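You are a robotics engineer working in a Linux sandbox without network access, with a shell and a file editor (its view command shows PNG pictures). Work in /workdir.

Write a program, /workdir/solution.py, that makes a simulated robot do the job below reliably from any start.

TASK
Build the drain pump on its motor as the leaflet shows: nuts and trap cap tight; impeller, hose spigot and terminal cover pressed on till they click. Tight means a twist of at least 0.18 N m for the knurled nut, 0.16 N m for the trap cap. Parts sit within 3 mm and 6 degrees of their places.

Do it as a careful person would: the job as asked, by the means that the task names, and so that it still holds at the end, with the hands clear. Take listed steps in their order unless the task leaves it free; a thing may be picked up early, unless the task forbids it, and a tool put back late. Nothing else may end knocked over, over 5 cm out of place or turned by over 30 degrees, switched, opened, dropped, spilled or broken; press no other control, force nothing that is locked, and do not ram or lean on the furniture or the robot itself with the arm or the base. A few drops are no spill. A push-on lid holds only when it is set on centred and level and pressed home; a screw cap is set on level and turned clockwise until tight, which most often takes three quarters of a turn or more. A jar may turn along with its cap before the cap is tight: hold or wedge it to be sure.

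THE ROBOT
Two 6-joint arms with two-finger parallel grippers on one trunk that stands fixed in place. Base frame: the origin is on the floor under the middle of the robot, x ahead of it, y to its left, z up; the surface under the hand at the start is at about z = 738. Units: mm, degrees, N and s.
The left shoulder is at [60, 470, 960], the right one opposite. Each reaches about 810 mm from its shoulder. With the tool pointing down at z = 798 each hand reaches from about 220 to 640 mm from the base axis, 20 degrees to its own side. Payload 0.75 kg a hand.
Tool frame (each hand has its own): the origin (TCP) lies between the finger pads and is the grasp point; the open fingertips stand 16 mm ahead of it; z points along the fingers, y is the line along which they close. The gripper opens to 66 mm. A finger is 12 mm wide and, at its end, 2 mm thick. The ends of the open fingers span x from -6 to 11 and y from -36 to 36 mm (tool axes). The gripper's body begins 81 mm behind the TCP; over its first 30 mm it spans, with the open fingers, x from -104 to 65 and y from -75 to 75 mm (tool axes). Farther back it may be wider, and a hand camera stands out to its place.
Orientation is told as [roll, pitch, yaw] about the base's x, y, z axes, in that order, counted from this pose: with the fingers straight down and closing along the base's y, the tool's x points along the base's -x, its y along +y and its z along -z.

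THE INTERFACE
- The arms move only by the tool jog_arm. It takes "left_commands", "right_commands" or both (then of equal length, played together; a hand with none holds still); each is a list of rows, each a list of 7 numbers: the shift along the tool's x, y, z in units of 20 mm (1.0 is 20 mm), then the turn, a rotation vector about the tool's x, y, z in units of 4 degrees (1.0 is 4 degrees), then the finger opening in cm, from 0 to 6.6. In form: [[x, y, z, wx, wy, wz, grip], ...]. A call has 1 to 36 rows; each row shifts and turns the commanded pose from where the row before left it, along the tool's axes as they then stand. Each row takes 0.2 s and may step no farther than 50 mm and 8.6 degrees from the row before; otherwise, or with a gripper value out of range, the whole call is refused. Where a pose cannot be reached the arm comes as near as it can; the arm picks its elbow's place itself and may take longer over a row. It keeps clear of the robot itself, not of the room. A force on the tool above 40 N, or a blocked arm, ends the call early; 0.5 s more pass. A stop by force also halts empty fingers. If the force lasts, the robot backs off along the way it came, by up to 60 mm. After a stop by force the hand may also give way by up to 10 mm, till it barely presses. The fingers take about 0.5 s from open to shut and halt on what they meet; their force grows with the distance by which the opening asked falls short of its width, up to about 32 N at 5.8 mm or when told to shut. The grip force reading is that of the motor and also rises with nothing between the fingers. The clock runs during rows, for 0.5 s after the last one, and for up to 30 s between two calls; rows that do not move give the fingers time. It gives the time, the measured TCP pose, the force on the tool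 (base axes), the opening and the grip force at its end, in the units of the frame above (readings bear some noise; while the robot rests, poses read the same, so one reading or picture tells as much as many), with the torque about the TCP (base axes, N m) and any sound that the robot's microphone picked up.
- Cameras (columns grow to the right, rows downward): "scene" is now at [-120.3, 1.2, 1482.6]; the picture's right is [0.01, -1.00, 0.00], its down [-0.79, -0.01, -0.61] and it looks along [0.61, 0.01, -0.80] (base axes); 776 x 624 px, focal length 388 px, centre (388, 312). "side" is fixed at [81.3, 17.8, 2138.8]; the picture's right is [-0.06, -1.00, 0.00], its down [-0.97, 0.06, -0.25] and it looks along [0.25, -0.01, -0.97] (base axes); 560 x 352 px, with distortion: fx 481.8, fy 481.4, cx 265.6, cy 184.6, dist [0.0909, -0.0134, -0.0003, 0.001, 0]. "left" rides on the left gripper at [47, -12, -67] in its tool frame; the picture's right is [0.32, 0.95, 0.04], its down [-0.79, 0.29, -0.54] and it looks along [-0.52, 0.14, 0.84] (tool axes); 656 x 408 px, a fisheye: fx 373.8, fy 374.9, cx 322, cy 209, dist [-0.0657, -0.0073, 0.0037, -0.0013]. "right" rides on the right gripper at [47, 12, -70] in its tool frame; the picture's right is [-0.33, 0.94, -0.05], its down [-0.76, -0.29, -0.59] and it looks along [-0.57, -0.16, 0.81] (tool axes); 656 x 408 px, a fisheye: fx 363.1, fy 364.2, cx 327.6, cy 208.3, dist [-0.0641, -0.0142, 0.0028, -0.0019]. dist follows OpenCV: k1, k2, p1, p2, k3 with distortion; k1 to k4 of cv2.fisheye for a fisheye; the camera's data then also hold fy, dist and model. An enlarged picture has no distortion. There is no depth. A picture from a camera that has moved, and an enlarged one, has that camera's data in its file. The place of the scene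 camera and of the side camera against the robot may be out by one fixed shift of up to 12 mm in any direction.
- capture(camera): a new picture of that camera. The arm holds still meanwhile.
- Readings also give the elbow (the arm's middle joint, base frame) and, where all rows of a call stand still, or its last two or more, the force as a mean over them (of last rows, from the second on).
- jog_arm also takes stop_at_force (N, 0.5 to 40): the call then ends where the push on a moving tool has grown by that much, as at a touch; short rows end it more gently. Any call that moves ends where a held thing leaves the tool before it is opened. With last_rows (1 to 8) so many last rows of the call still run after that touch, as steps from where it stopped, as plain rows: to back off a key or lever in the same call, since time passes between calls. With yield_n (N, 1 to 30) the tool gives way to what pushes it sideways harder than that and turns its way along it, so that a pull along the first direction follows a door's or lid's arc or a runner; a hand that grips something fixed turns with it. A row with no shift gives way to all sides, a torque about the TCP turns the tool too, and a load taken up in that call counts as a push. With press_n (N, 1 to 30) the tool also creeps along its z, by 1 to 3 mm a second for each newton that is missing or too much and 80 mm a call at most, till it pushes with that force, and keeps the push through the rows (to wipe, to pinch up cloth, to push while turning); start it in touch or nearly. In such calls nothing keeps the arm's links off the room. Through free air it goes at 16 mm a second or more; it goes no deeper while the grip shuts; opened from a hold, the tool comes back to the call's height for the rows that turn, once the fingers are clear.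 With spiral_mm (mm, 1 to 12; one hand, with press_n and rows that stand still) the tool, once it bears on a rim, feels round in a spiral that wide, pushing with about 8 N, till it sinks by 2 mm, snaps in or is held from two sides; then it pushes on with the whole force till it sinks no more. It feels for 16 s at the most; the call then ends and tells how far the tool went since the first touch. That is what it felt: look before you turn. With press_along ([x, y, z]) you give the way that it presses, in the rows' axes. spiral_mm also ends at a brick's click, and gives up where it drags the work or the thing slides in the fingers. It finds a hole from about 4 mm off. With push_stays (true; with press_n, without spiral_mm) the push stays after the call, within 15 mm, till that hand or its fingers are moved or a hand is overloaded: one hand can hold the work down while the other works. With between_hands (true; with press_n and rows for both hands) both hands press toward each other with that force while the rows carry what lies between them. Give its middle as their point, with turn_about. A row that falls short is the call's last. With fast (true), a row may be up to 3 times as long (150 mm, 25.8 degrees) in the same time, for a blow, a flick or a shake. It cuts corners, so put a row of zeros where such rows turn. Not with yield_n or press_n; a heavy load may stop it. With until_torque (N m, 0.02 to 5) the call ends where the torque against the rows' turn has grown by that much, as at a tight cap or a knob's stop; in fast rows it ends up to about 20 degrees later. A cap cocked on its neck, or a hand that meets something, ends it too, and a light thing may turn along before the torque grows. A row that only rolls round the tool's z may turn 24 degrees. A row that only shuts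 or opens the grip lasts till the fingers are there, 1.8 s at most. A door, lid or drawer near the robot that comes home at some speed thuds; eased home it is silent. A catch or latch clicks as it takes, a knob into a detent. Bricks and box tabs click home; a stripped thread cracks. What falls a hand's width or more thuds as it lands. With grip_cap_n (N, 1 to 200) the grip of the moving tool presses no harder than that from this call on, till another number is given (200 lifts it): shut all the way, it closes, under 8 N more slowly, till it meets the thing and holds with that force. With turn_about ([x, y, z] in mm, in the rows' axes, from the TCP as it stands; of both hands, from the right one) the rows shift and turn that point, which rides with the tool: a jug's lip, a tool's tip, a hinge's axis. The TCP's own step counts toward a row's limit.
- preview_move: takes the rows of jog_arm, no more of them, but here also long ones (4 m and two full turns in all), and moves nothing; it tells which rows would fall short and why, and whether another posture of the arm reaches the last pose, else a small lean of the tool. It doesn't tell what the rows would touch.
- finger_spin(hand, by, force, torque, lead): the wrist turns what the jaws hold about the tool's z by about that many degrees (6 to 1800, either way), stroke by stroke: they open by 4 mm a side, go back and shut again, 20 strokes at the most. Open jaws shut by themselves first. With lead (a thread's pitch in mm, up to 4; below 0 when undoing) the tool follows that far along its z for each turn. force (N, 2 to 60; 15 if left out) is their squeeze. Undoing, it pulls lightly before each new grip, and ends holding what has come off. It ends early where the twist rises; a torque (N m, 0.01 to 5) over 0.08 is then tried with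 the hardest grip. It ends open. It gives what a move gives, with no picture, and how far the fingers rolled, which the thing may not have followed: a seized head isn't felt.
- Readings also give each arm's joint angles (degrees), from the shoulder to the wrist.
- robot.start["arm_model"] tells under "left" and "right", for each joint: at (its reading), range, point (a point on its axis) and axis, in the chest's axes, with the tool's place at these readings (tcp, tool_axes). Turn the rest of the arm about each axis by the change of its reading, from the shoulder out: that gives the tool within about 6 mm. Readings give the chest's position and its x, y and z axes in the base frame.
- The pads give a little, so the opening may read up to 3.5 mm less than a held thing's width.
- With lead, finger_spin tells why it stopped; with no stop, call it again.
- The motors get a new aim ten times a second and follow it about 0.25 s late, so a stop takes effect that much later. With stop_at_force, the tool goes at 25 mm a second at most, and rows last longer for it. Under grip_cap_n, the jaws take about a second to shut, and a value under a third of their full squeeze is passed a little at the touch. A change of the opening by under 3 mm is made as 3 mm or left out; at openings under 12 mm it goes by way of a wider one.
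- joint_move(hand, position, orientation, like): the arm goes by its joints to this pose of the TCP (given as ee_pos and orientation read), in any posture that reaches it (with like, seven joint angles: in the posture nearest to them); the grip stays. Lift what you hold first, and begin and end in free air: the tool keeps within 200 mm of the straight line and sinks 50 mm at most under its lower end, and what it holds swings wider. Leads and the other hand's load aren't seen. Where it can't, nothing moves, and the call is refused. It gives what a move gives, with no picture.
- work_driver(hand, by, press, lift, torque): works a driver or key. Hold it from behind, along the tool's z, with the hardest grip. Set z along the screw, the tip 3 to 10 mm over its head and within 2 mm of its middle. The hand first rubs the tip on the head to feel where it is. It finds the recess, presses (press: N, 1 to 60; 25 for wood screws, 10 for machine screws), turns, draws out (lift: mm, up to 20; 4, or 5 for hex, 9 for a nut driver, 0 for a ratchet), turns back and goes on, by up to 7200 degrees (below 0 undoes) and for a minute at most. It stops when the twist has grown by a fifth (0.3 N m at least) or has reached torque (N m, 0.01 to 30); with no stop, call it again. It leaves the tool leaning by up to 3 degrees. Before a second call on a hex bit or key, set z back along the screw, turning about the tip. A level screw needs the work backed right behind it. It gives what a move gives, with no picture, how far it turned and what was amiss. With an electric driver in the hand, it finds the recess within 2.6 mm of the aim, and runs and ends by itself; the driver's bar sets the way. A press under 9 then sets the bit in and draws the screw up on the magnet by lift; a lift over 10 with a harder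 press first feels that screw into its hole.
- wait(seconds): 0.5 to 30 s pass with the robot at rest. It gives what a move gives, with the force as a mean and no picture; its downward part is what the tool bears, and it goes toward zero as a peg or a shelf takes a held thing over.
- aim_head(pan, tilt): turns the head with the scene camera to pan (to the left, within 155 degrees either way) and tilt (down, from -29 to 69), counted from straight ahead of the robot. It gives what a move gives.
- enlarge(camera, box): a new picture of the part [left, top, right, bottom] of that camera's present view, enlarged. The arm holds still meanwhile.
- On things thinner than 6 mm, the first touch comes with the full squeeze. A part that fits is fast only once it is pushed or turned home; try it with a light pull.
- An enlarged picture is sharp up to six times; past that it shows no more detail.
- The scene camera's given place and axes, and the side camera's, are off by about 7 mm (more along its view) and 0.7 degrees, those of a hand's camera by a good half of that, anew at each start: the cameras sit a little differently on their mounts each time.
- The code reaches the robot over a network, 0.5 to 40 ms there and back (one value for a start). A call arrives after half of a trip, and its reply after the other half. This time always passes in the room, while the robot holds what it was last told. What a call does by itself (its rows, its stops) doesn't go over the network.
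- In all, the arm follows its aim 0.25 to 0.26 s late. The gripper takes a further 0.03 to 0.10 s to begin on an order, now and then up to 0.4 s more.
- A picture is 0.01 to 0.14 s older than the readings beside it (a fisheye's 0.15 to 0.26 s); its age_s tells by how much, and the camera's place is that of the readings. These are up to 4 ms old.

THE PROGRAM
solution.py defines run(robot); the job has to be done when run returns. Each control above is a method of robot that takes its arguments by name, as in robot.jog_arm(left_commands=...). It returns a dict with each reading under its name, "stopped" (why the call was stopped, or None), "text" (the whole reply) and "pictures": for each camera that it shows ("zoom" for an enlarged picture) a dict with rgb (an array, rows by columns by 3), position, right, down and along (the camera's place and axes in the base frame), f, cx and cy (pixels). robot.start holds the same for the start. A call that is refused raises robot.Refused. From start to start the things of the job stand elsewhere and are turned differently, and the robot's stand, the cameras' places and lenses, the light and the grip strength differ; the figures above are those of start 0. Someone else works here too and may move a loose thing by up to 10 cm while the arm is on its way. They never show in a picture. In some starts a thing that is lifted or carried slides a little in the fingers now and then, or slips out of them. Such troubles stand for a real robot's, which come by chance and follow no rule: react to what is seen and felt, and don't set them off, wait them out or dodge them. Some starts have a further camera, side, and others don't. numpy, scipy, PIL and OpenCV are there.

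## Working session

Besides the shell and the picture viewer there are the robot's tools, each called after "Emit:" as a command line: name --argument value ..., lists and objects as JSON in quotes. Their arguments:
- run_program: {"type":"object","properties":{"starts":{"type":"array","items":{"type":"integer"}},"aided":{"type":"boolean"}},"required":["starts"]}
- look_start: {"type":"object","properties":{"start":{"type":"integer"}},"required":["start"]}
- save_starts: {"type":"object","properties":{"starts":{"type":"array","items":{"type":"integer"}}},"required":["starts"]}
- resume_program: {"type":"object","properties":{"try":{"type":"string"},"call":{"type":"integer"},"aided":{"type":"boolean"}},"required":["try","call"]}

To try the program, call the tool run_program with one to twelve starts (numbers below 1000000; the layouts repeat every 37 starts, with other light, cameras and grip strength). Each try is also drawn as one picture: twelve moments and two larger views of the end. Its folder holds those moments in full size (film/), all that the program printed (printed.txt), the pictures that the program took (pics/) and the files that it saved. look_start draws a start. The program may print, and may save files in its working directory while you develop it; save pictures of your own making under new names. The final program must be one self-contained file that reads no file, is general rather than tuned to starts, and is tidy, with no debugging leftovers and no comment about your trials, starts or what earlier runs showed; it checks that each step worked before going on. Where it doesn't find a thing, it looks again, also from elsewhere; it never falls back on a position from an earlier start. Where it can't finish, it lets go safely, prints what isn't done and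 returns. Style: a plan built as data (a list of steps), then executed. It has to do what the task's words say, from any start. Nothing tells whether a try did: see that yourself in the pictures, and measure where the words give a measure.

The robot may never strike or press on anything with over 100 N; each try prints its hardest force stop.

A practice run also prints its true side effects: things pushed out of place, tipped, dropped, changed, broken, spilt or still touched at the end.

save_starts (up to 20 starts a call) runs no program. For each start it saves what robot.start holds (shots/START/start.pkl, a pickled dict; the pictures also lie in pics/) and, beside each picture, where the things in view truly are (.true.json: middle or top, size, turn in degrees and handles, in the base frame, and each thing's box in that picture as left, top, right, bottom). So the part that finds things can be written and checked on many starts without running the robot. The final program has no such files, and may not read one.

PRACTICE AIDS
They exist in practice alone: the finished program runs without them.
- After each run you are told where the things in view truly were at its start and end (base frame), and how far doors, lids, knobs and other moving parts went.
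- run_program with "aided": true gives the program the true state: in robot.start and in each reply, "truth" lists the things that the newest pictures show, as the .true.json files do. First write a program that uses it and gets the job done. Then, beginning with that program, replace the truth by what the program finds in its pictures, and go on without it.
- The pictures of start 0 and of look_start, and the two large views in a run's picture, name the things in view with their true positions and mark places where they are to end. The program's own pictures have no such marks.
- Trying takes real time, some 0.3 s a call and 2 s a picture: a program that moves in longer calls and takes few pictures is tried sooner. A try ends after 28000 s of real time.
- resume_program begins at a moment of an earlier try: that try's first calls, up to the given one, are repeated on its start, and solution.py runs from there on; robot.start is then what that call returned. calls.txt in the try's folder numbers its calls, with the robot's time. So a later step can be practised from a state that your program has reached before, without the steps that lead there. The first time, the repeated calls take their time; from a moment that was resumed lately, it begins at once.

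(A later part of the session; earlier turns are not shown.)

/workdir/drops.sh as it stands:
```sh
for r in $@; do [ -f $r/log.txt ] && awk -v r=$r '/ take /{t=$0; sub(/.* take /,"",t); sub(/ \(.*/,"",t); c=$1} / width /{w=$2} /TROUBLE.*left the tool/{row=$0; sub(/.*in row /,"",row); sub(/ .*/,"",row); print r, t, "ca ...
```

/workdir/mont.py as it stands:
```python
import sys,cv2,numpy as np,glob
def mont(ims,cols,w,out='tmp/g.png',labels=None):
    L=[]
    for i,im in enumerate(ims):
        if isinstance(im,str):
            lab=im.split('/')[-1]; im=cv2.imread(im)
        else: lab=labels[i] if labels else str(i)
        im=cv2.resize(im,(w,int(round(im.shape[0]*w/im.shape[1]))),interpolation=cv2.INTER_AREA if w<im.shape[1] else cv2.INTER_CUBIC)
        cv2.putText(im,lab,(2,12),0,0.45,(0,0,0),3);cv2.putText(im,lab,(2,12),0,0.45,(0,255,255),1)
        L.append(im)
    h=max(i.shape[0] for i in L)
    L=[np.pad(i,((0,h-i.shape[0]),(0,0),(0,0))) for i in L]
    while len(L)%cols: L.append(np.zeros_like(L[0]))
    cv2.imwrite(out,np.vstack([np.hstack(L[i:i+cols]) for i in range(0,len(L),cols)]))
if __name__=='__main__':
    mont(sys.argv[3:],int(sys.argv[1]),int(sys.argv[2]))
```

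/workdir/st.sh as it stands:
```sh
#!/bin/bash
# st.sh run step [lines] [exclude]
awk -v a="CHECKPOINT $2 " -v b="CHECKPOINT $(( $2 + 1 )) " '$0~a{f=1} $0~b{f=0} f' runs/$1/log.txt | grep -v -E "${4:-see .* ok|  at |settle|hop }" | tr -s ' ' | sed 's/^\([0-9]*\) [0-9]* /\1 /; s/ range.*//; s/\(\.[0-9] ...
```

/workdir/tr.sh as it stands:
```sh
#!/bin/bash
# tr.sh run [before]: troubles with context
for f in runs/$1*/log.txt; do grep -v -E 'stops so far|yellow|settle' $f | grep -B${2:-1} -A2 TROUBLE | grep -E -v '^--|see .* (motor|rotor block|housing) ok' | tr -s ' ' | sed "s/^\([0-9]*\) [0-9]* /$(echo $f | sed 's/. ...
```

Emit:
run_program --starts '[95,98,99,100,111,112,113]' --aided true

```text
start 95: the program ran to its end; ended at 1525 s after 1131 calls; force stops 0; side effects: none; picture: runs/094_start95/film.png
truly, at the start (base frame, mm): pump motor middle [469.0, -118.0, 790.0], turned 178.0 degrees; magnet rotor middle [462.0, 161.0, 764.0], turned -154.0 degrees; shaft seal middle [345.0, -294.0, 738.0]; gasket ring middle [407.0, 392.0, 734.0]; pump housing middle [586.0, 137.0, 770.0], turned -121.0 degrees; check valve middle [517.0, -414.0, 744.0], turned 135.0 degrees; coin strainer middle [528.0, -308.0, 751.0], turned -153.0 degrees; impeller middle [384.0, -458.0, 742.0], turned 135.0 degrees; knurled nut middle [351.0, 204.0, 739.0], turned 18.0 degrees; knurled nut middle [424.0, 262.0, 739.0], turned 161.0 degrees; knurled nut middle [419.0, -258.0, 739.0], turned 160.0 degrees; hose spigot middle [614.0, -107.0, 748.0], turned -127.0 degrees; trap cap middle [439.0, -329.0, 746.0], turned -172.0 degrees; terminal cover middle [303.0, -379.0, 741.0], turned 136.0 degrees; rotor block middle [371.0, 114.0, 741.0], turned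 -64.0 degrees
truly, at the end (base frame, mm): pump motor middle [429.0, -153.0, 790.0], turned -179.0 degrees; magnet rotor middle [430.0, -166.0, 780.0], turned 176.0 degrees; shaft seal middle [428.0, -166.0, 790.0]; gasket ring middle [430.0, -165.0, 790.0]; pump housing middle [424.0, -179.0, 825.0], turned -179.0 degrees; check valve middle [374.0, -197.0, 839.0], turned 121.0 degrees; coin strainer middle [430.0, -166.0, 856.0], turned -122.0 degrees; impeller middle [430.0, -166.0, 814.0], turned -134.0 degrees; knurled nut middle [378.0, -131.0, 844.0], turned -18.0 degrees; knurled nut middle [479.0, -129.0, 844.0], turned 143.0 degrees; knurled nut middle [431.0, -227.0, 844.0], turned -54.0 degrees; hose spigot middle [374.0, -197.0, 852.0], turned -78.0 degrees; trap cap middle [429.0, -165.0, 867.0], turned -117.0 degrees; terminal cover middle [428.0, -92.0, 788.0], turned -179.0 degrees
Trouble: the knurled nut is not where it was.
Trouble: the terminal cover does not click.
Tightened: knurled nut 0.26 N m, knurled nut 0.29 N m, knurled nut 0.26 N m, trap cap 0.32 N m
The pump is built.

start 98: the program ran to its end; ended at 1394 s after 1032 calls; force stops 0; side effects: none; picture: runs/094_start98/film.png
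truly, at the start (base frame, mm): pump motor middle [391.0, -98.0, 792.0], turned -67.0 degrees; magnet rotor middle [380.0, 143.0, 768.0], turned -71.0 degrees; shaft seal middle [491.0, -369.0, 744.0]; gasket ring middle [626.0, 241.0, 741.0]; pump housing middle [514.0, 95.0, 773.0], turned 166.0 degrees; check valve middle [341.0, -263.0, 750.0], turned 114.0 degrees; coin strainer middle [645.0, -164.0, 756.0], turned -173.0 degrees; impeller middle [592.0, -150.0, 748.0], turned 146.0 degrees; knurled nut middle [465.0, -413.0, 745.0], turned 43.0 degrees; knurled nut middle [591.0, -403.0, 745.0], turned 99.0 degrees; knurled nut middle [384.0, 306.0, 745.0], turned 115.0 degrees; hose spigot middle [552.0, -291.0, 753.0], turned -25.0 degrees; trap cap middle [280.0, 260.0, 751.0], turned -53.0 degrees; terminal cover middle [336.0, -376.0, 747.0], turned 166.0 degrees; rotor block middle [342.0, 87.0, 766.0], turned -121.0 degrees
truly, at the end (base frame, mm): pump motor middle [372.0, -114.0, 792.0], turned -110.0 degrees; magnet rotor middle [383.0, -119.0, 783.0], turned -47.0 degrees; shaft seal middle [383.0, -120.0, 792.0]; gasket ring middle [383.0, -118.0, 793.0]; pump housing middle [393.0, -127.0, 825.0], turned -110.0 degrees; check valve middle [393.0, -177.0, 838.0], turned 4.0 degrees; coin strainer middle [384.0, -118.0, 854.0], turned 121.0 degrees; impeller middle [383.0, -119.0, 815.0], turned -63.0 degrees; knurled nut middle [336.0, -152.0, 842.0], turned 91.0 degrees; knurled nut middle [437.0, -138.0, 842.0], turned 95.0 degrees; knurled nut middle [368.0, -63.0, 842.0], turned -31.0 degrees; hose spigot middle [392.0, -177.0, 850.0], turned -96.0 degrees; trap cap middle [384.0, -118.0, 864.0], turned -167.0 degrees; terminal cover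 middle [318.0, -95.0, 791.0], turned 70.0 degrees
Trouble: the motor is not where it was.
Tightened: knurled nut 0.26 N m, knurled nut 0.26 N m, knurled nut 0.27 N m, trap cap 0.29 N m
The pump is built.

start 99: the program ran to its end; ended at 1571 s after 1181 calls; force stops 0; side effects: none; picture: runs/094_start99/film.png
truly, at the start (base frame, mm): pump motor middle [461.0, 81.0, 785.0], turned -97.0 degrees; magnet rotor middle [487.0, 348.0, 761.0], turned -174.0 degrees; shaft seal middle [439.0, -91.0, 738.0]; gasket ring middle [560.0, 536.0, 735.0]; pump housing middle [587.0, 334.0, 767.0], turned -102.0 degrees; check valve middle [361.0, -47.0, 743.0], turned -28.0 degrees; coin strainer middle [360.0, -126.0, 750.0], turned 101.0 degrees; impeller middle [469.0, 471.0, 741.0], turned 4.0 degrees; knurled nut middle [497.0, -201.0, 738.0], turned 172.0 degrees; knurled nut middle [440.0, 196.0, 738.0], turned 166.0 degrees; knurled nut middle [666.0, -192.0, 738.0], turned -124.0 degrees; hose spigot middle [556.0, -43.0, 746.0], turned -23.0 degrees; trap cap middle [581.0, -362.0, 744.0], turned -100.0 degrees; terminal cover middle [436.0, -253.0, 740.0], turned 94.0 degrees; rotor block middle [439.0, 277.0, 759.0], turned -49.0 degrees
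truly, at the end (base frame, mm): pump motor middle [407.0, 144.0, 785.0], turned -84.0 degrees; magnet rotor middle [419.0, 145.0, 776.0], turned 178.0 degrees; shaft seal middle [418.0, 147.0, 785.0]; gasket ring middle [418.0, 145.0, 786.0]; pump housing middle [431.0, 142.0, 818.0], turned -84.0 degrees; check valve middle [450.0, 98.0, 830.0], turned 24.0 degrees; coin strainer middle [418.0, 146.0, 846.0], turned 78.0 degrees; impeller middle [419.0, 145.0, 807.0], turned 51.0 degrees; knurled nut middle [391.0, 96.0, 835.0], turned 89.0 degrees; knurled nut middle [475.0, 151.0, 835.0], turned 71.0 degrees; knurled nut middle [381.0, 188.0, 835.0], turned 111.0 degrees; hose spigot middle [451.0, 98.0, 842.0], turned 25.0 degrees; trap cap middle [418.0, 146.0, 856.0], turned 75.0 degrees; terminal cover middle [351.0, 139.0, 784.0], turned 95.0 degrees; rotor block middle [439.0, 277.0, 759.0], turned -49.0 degrees
Trouble: the left arm was stopped in row 7 (left hand): the held thing left the tool; the commanded pose is now the measured one.
Trouble: the gasket ring is not where it was.
Trouble: the left arm was stopped in row 2 (left hand): the held thing left the tool; the commanded pose is now the measured one.
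Trouble: the terminal cover is not where it was.
Tightened: knurled nut 0.27 N m, knurled nut 0.31 N m, knurled nut 0.28 N m, trap cap 0.25 N m
The pump is built.

start 100: the program ran to its end; ended at 1437 s after 1038 calls; force stops 0; side effects: none; picture: runs/094_start100/film.png
truly, at the start (base frame, mm): pump motor middle [409.0, 135.0, 800.0], turned -86.0 degrees; magnet rotor middle [347.0, 314.0, 775.0], turned -79.0 degrees; shaft seal middle [499.0, 7.0, 752.0]; gasket ring middle [238.0, 444.0, 749.0]; pump housing middle [486.0, 325.0, 781.0], turned 31.0 degrees; check valve middle [253.0, -6.0, 757.0], turned 163.0 degrees; coin strainer middle [391.0, -159.0, 764.0], turned -171.0 degrees; impeller middle [423.0, 4.0, 755.0], turned 72.0 degrees; knurled nut middle [257.0, -311.0, 753.0], turned -102.0 degrees; knurled nut middle [258.0, 104.0, 753.0], turned -147.0 degrees; knurled nut middle [410.0, -102.0, 753.0], turned 49.0 degrees; hose spigot middle [402.0, 550.0, 761.0], turned 12.0 degrees; trap cap middle [330.0, -80.0, 759.0], turned 15.0 degrees; terminal cover middle [476.0, -126.0, 755.0], turned 56.0 degrees; rotor block middle [259.0, 312.0, 755.0], turned -74.0 degrees; leaflet middle [685.0, 50.0, 870.0], turned -92.0 degrees
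truly, at the end (base frame, mm): pump motor middle [409.0, 135.0, 800.0], turned -86.0 degrees; magnet rotor middle [421.0, 137.0, 791.0], turned -120.0 degrees; shaft seal middle [420.0, 135.0, 800.0]; gasket ring middle [369.0, 92.0, 808.0]; pump housing middle [486.0, 325.0, 781.0], turned 31.0 degrees; check valve middle [253.0, -6.0, 757.0], turned 163.0 degrees; coin strainer middle [391.0, -159.0, 764.0], turned -171.0 degrees; impeller middle [421.0, 137.0, 822.0], turned 49.0 degrees; knurled nut middle [257.0, -311.0, 753.0], turned -102.0 degrees; knurled nut middle [258.0, 104.0, 753.0], turned -147.0 degrees; knurled nut middle [410.0, -102.0, 753.0], turned 49.0 degrees; hose spigot middle [402.0, 550.0, 761.0], turned 12.0 degrees; trap cap middle [330.0, -80.0, 759.0], turned 15.0 degrees; terminal cover middle [476.0, -126.0, 755.0], turned 56.0 degrees; rotor block middle [259.0, 312.0, 755.0], turned -74.0 degrees
Trouble: the gasket ring does not show on its seat.
Trouble: the gasket ring does not show on its seat.
Trouble: the gasket ring does not show on its seat.
Trouble: the gasket ring does not show on its seat.
Trouble: the gasket ring does not show on its seat.
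Trouble: the gasket ring does not show on its seat.
Trouble: the gasket ring does not show on its seat.
Giving up: too many attempts have failed.
Tightened: nothing
Not fitted: gasket ring, housing, knurled nut, knurled nut, knurled nut, check valve, hose spigot, coin strainer, trap cap, terminal cover

start 111: the program ran to its end; ended at 1497 s after 1081 calls; force stops 0; side effects: none; picture: runs/094_start111/film.png
truly, at the start (base frame, mm): pump motor middle [507.0, -54.0, 796.0], turned 87.0 degrees; magnet rotor middle [453.0, 54.0, 770.0], turned 55.0 degrees; shaft seal middle [367.0, -342.0, 746.0]; gasket ring middle [343.0, 322.0, 742.0]; pump housing middle [629.0, 175.0, 776.0], turned -157.0 degrees; check valve middle [437.0, -190.0, 751.0], turned 127.0 degrees; coin strainer middle [389.0, -230.0, 758.0], turned 20.0 degrees; impeller middle [314.0, -90.0, 749.0], turned 75.0 degrees; knurled nut middle [501.0, -404.0, 746.0], turned -140.0 degrees; knurled nut middle [351.0, -13.0, 746.0], turned 32.0 degrees; knurled nut middle [315.0, -311.0, 746.0], turned -152.0 degrees; hose spigot middle [585.0, 367.0, 755.0], turned -65.0 degrees; trap cap middle [565.0, -214.0, 753.0], turned -40.0 degrees; terminal cover middle [437.0, 140.0, 748.0], turned -31.0 degrees; rotor block middle [353.0, 61.0, 748.0], turned -73.0 degrees
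truly, at the end (base frame, mm): pump motor middle [407.0, -146.0, 796.0], turned 72.0 degrees; magnet rotor middle [395.0, -141.0, 787.0], turned 37.0 degrees; shaft seal middle [396.0, -142.0, 796.0]; gasket ring middle [395.0, -140.0, 797.0]; pump housing middle [385.0, -131.0, 831.0], turned 71.0 degrees; check valve middle [384.0, -78.0, 844.0], turned -116.0 degrees; coin strainer middle [395.0, -141.0, 862.0], turned 62.0 degrees; impeller middle [395.0, -141.0, 820.0], turned 117.0 degrees; knurled nut middle [337.0, -122.0, 849.0], turned 31.0 degrees; knurled nut middle [444.0, -105.0, 850.0], turned 127.0 degrees; knurled nut middle [412.0, -200.0, 850.0], turned 132.0 degrees; hose spigot middle [385.0, -78.0, 858.0], turned -5.0 degrees; trap cap middle [395.0, -141.0, 873.0], turned 23.0 degrees; terminal cover middle [464.0, -165.0, 795.0], turned 73.0 degrees
Tightened: knurled nut 0.29 N m, knurled nut 0.27 N m, knurled nut 0.26 N m, trap cap 0.24 N m
The pump is built.

start 112: the program ran to its end; ended at 1365 s after 997 calls; force stops 0; side effects: none; picture: runs/094_start112/film.png
truly, at the start (base frame, mm): pump motor middle [409.0, -9.0, 798.0], turned 90.0 degrees; magnet rotor middle [287.0, 277.0, 774.0], turned -37.0 degrees; shaft seal middle [383.0, -306.0, 751.0]; gasket ring middle [336.0, 397.0, 747.0]; pump housing middle [528.0, 209.0, 780.0], turned 87.0 degrees; check valve middle [539.0, -285.0, 756.0], turned -9.0 degrees; coin strainer middle [422.0, -414.0, 763.0], turned -139.0 degrees; impeller middle [569.0, -31.0, 754.0], turned -152.0 degrees; knurled nut middle [397.0, 133.0, 751.0], turned 165.0 degrees; knurled nut middle [353.0, -145.0, 751.0], turned 133.0 degrees; knurled nut middle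 [382.0, 183.0, 751.0], turned 50.0 degrees; hose spigot middle [530.0, -141.0, 759.0], turned -50.0 degrees; trap cap middle [291.0, -495.0, 757.0], turned -15.0 degrees; terminal cover middle [466.0, -344.0, 753.0], turned -106.0 degrees; rotor block middle [319.0, 147.0, 772.0], turned 97.0 degrees; leaflet middle [749.0, -11.0, 878.0], turned -83.0 degrees
truly, at the end (base frame, mm): pump motor middle [346.0, -78.0, 798.0], turned 115.0 degrees; magnet rotor middle [336.0, -83.0, 789.0], turned -134.0 degrees; shaft seal middle [334.0, -84.0, 798.0]; gasket ring middle [335.0, -83.0, 799.0]; pump housing middle [321.0, -84.0, 831.0], turned 115.0 degrees; check valve middle [287.0, -49.0, 844.0], turned 134.0 degrees; coin strainer middle [334.0, -84.0, 860.0], turned -56.0 degrees; impeller middle [336.0, -83.0, 821.0], turned -20.0 degrees; knurled nut middle [345.0, -27.0, 849.0], turned 33.0 degrees; knurled nut middle [283.0, -107.0, 849.0], turned 52.0 degrees; knurled nut middle [385.0, -112.0, 849.0], turned -178.0 degrees; hose spigot middle [287.0, -48.0, 856.0], turned -25.0 degrees; trap cap middle [334.0, -84.0, 870.0], turned -166.0 degrees; terminal cover middle [398.0, -54.0, 797.0], turned 116.0 degrees
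Trouble: the left arm was stopped in row 7 (left hand): the held thing left the tool; the commanded pose is now the measured one.
Tightened: knurled nut 0.27 N m, knurled nut 0.26 N m, knurled nut 0.29 N m, trap cap 0.24 N m
The pump is built.

start 113: the program ran to its end; ended at 1477 s after 1080 calls; force stops 0; side effects: none; picture: runs/094_start113/film.png
truly, at the start (base frame, mm): pump motor middle [366.0, -43.0, 806.0], turned 87.0 degrees; magnet rotor middle [317.0, 391.0, 778.0], turned 15.0 degrees; shaft seal middle [345.0, -280.0, 752.0]; gasket ring middle [475.0, 308.0, 747.0]; pump housing middle [489.0, 125.0, 785.0], turned 82.0 degrees; check valve middle [366.0, 96.0, 758.0], turned -90.0 degrees; coin strainer middle [572.0, -119.0, 765.0], turned -45.0 degrees; impeller middle [342.0, -441.0, 755.0], turned 41.0 degrees; knurled nut middle [451.0, 443.0, 752.0], turned 34.0 degrees; knurled nut middle [402.0, 191.0, 752.0], turned 102.0 degrees; knurled nut middle [231.0, -289.0, 752.0], turned -34.0 degrees; hose spigot middle [244.0, -339.0, 761.0], turned -176.0 degrees; trap cap middle [558.0, -414.0, 759.0], turned 13.0 degrees; terminal cover middle [417.0, -257.0, 754.0], turned 31.0 degrees; rotor block middle [331.0, 216.0, 754.0], turned -129.0 degrees
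truly, at the end (base frame, mm): pump motor middle [341.0, -73.0, 806.0], turned 96.0 degrees; magnet rotor middle [327.0, -74.0, 795.0], turned 7.0 degrees; shaft seal middle [329.0, -73.0, 806.0]; gasket ring middle [327.0, -74.0, 806.0]; pump housing middle [314.0, -70.0, 843.0], turned 96.0 degrees; check valve middle [290.0, -19.0, 857.0], turned -99.0 degrees; coin strainer middle [328.0, -75.0, 875.0], turned 66.0 degrees; impeller middle [327.0, -74.0, 831.0], turned 49.0 degrees; knurled nut middle [359.0, -17.0, 862.0], turned -119.0 degrees; knurled nut middle [370.0, -123.0, 862.0], turned -157.0 degrees; knurled nut middle [263.0, -81.0, 862.0], turned 71.0 degrees; hose spigot middle [290.0, -19.0, 871.0], turned -1.0 degrees; trap cap middle [328.0, -75.0, 887.0], turned 123.0 degrees; terminal cover middle [405.0, -66.0, 804.0], turned 96.0 degrees; rotor block middle [331.0, 216.0, 754.0], turned -129.0 degrees
Tightened: knurled nut 0.28 N m, knurled nut 0.32 N m, knurled nut 0.28 N m, trap cap 0.24 N m
The pump is built.
```

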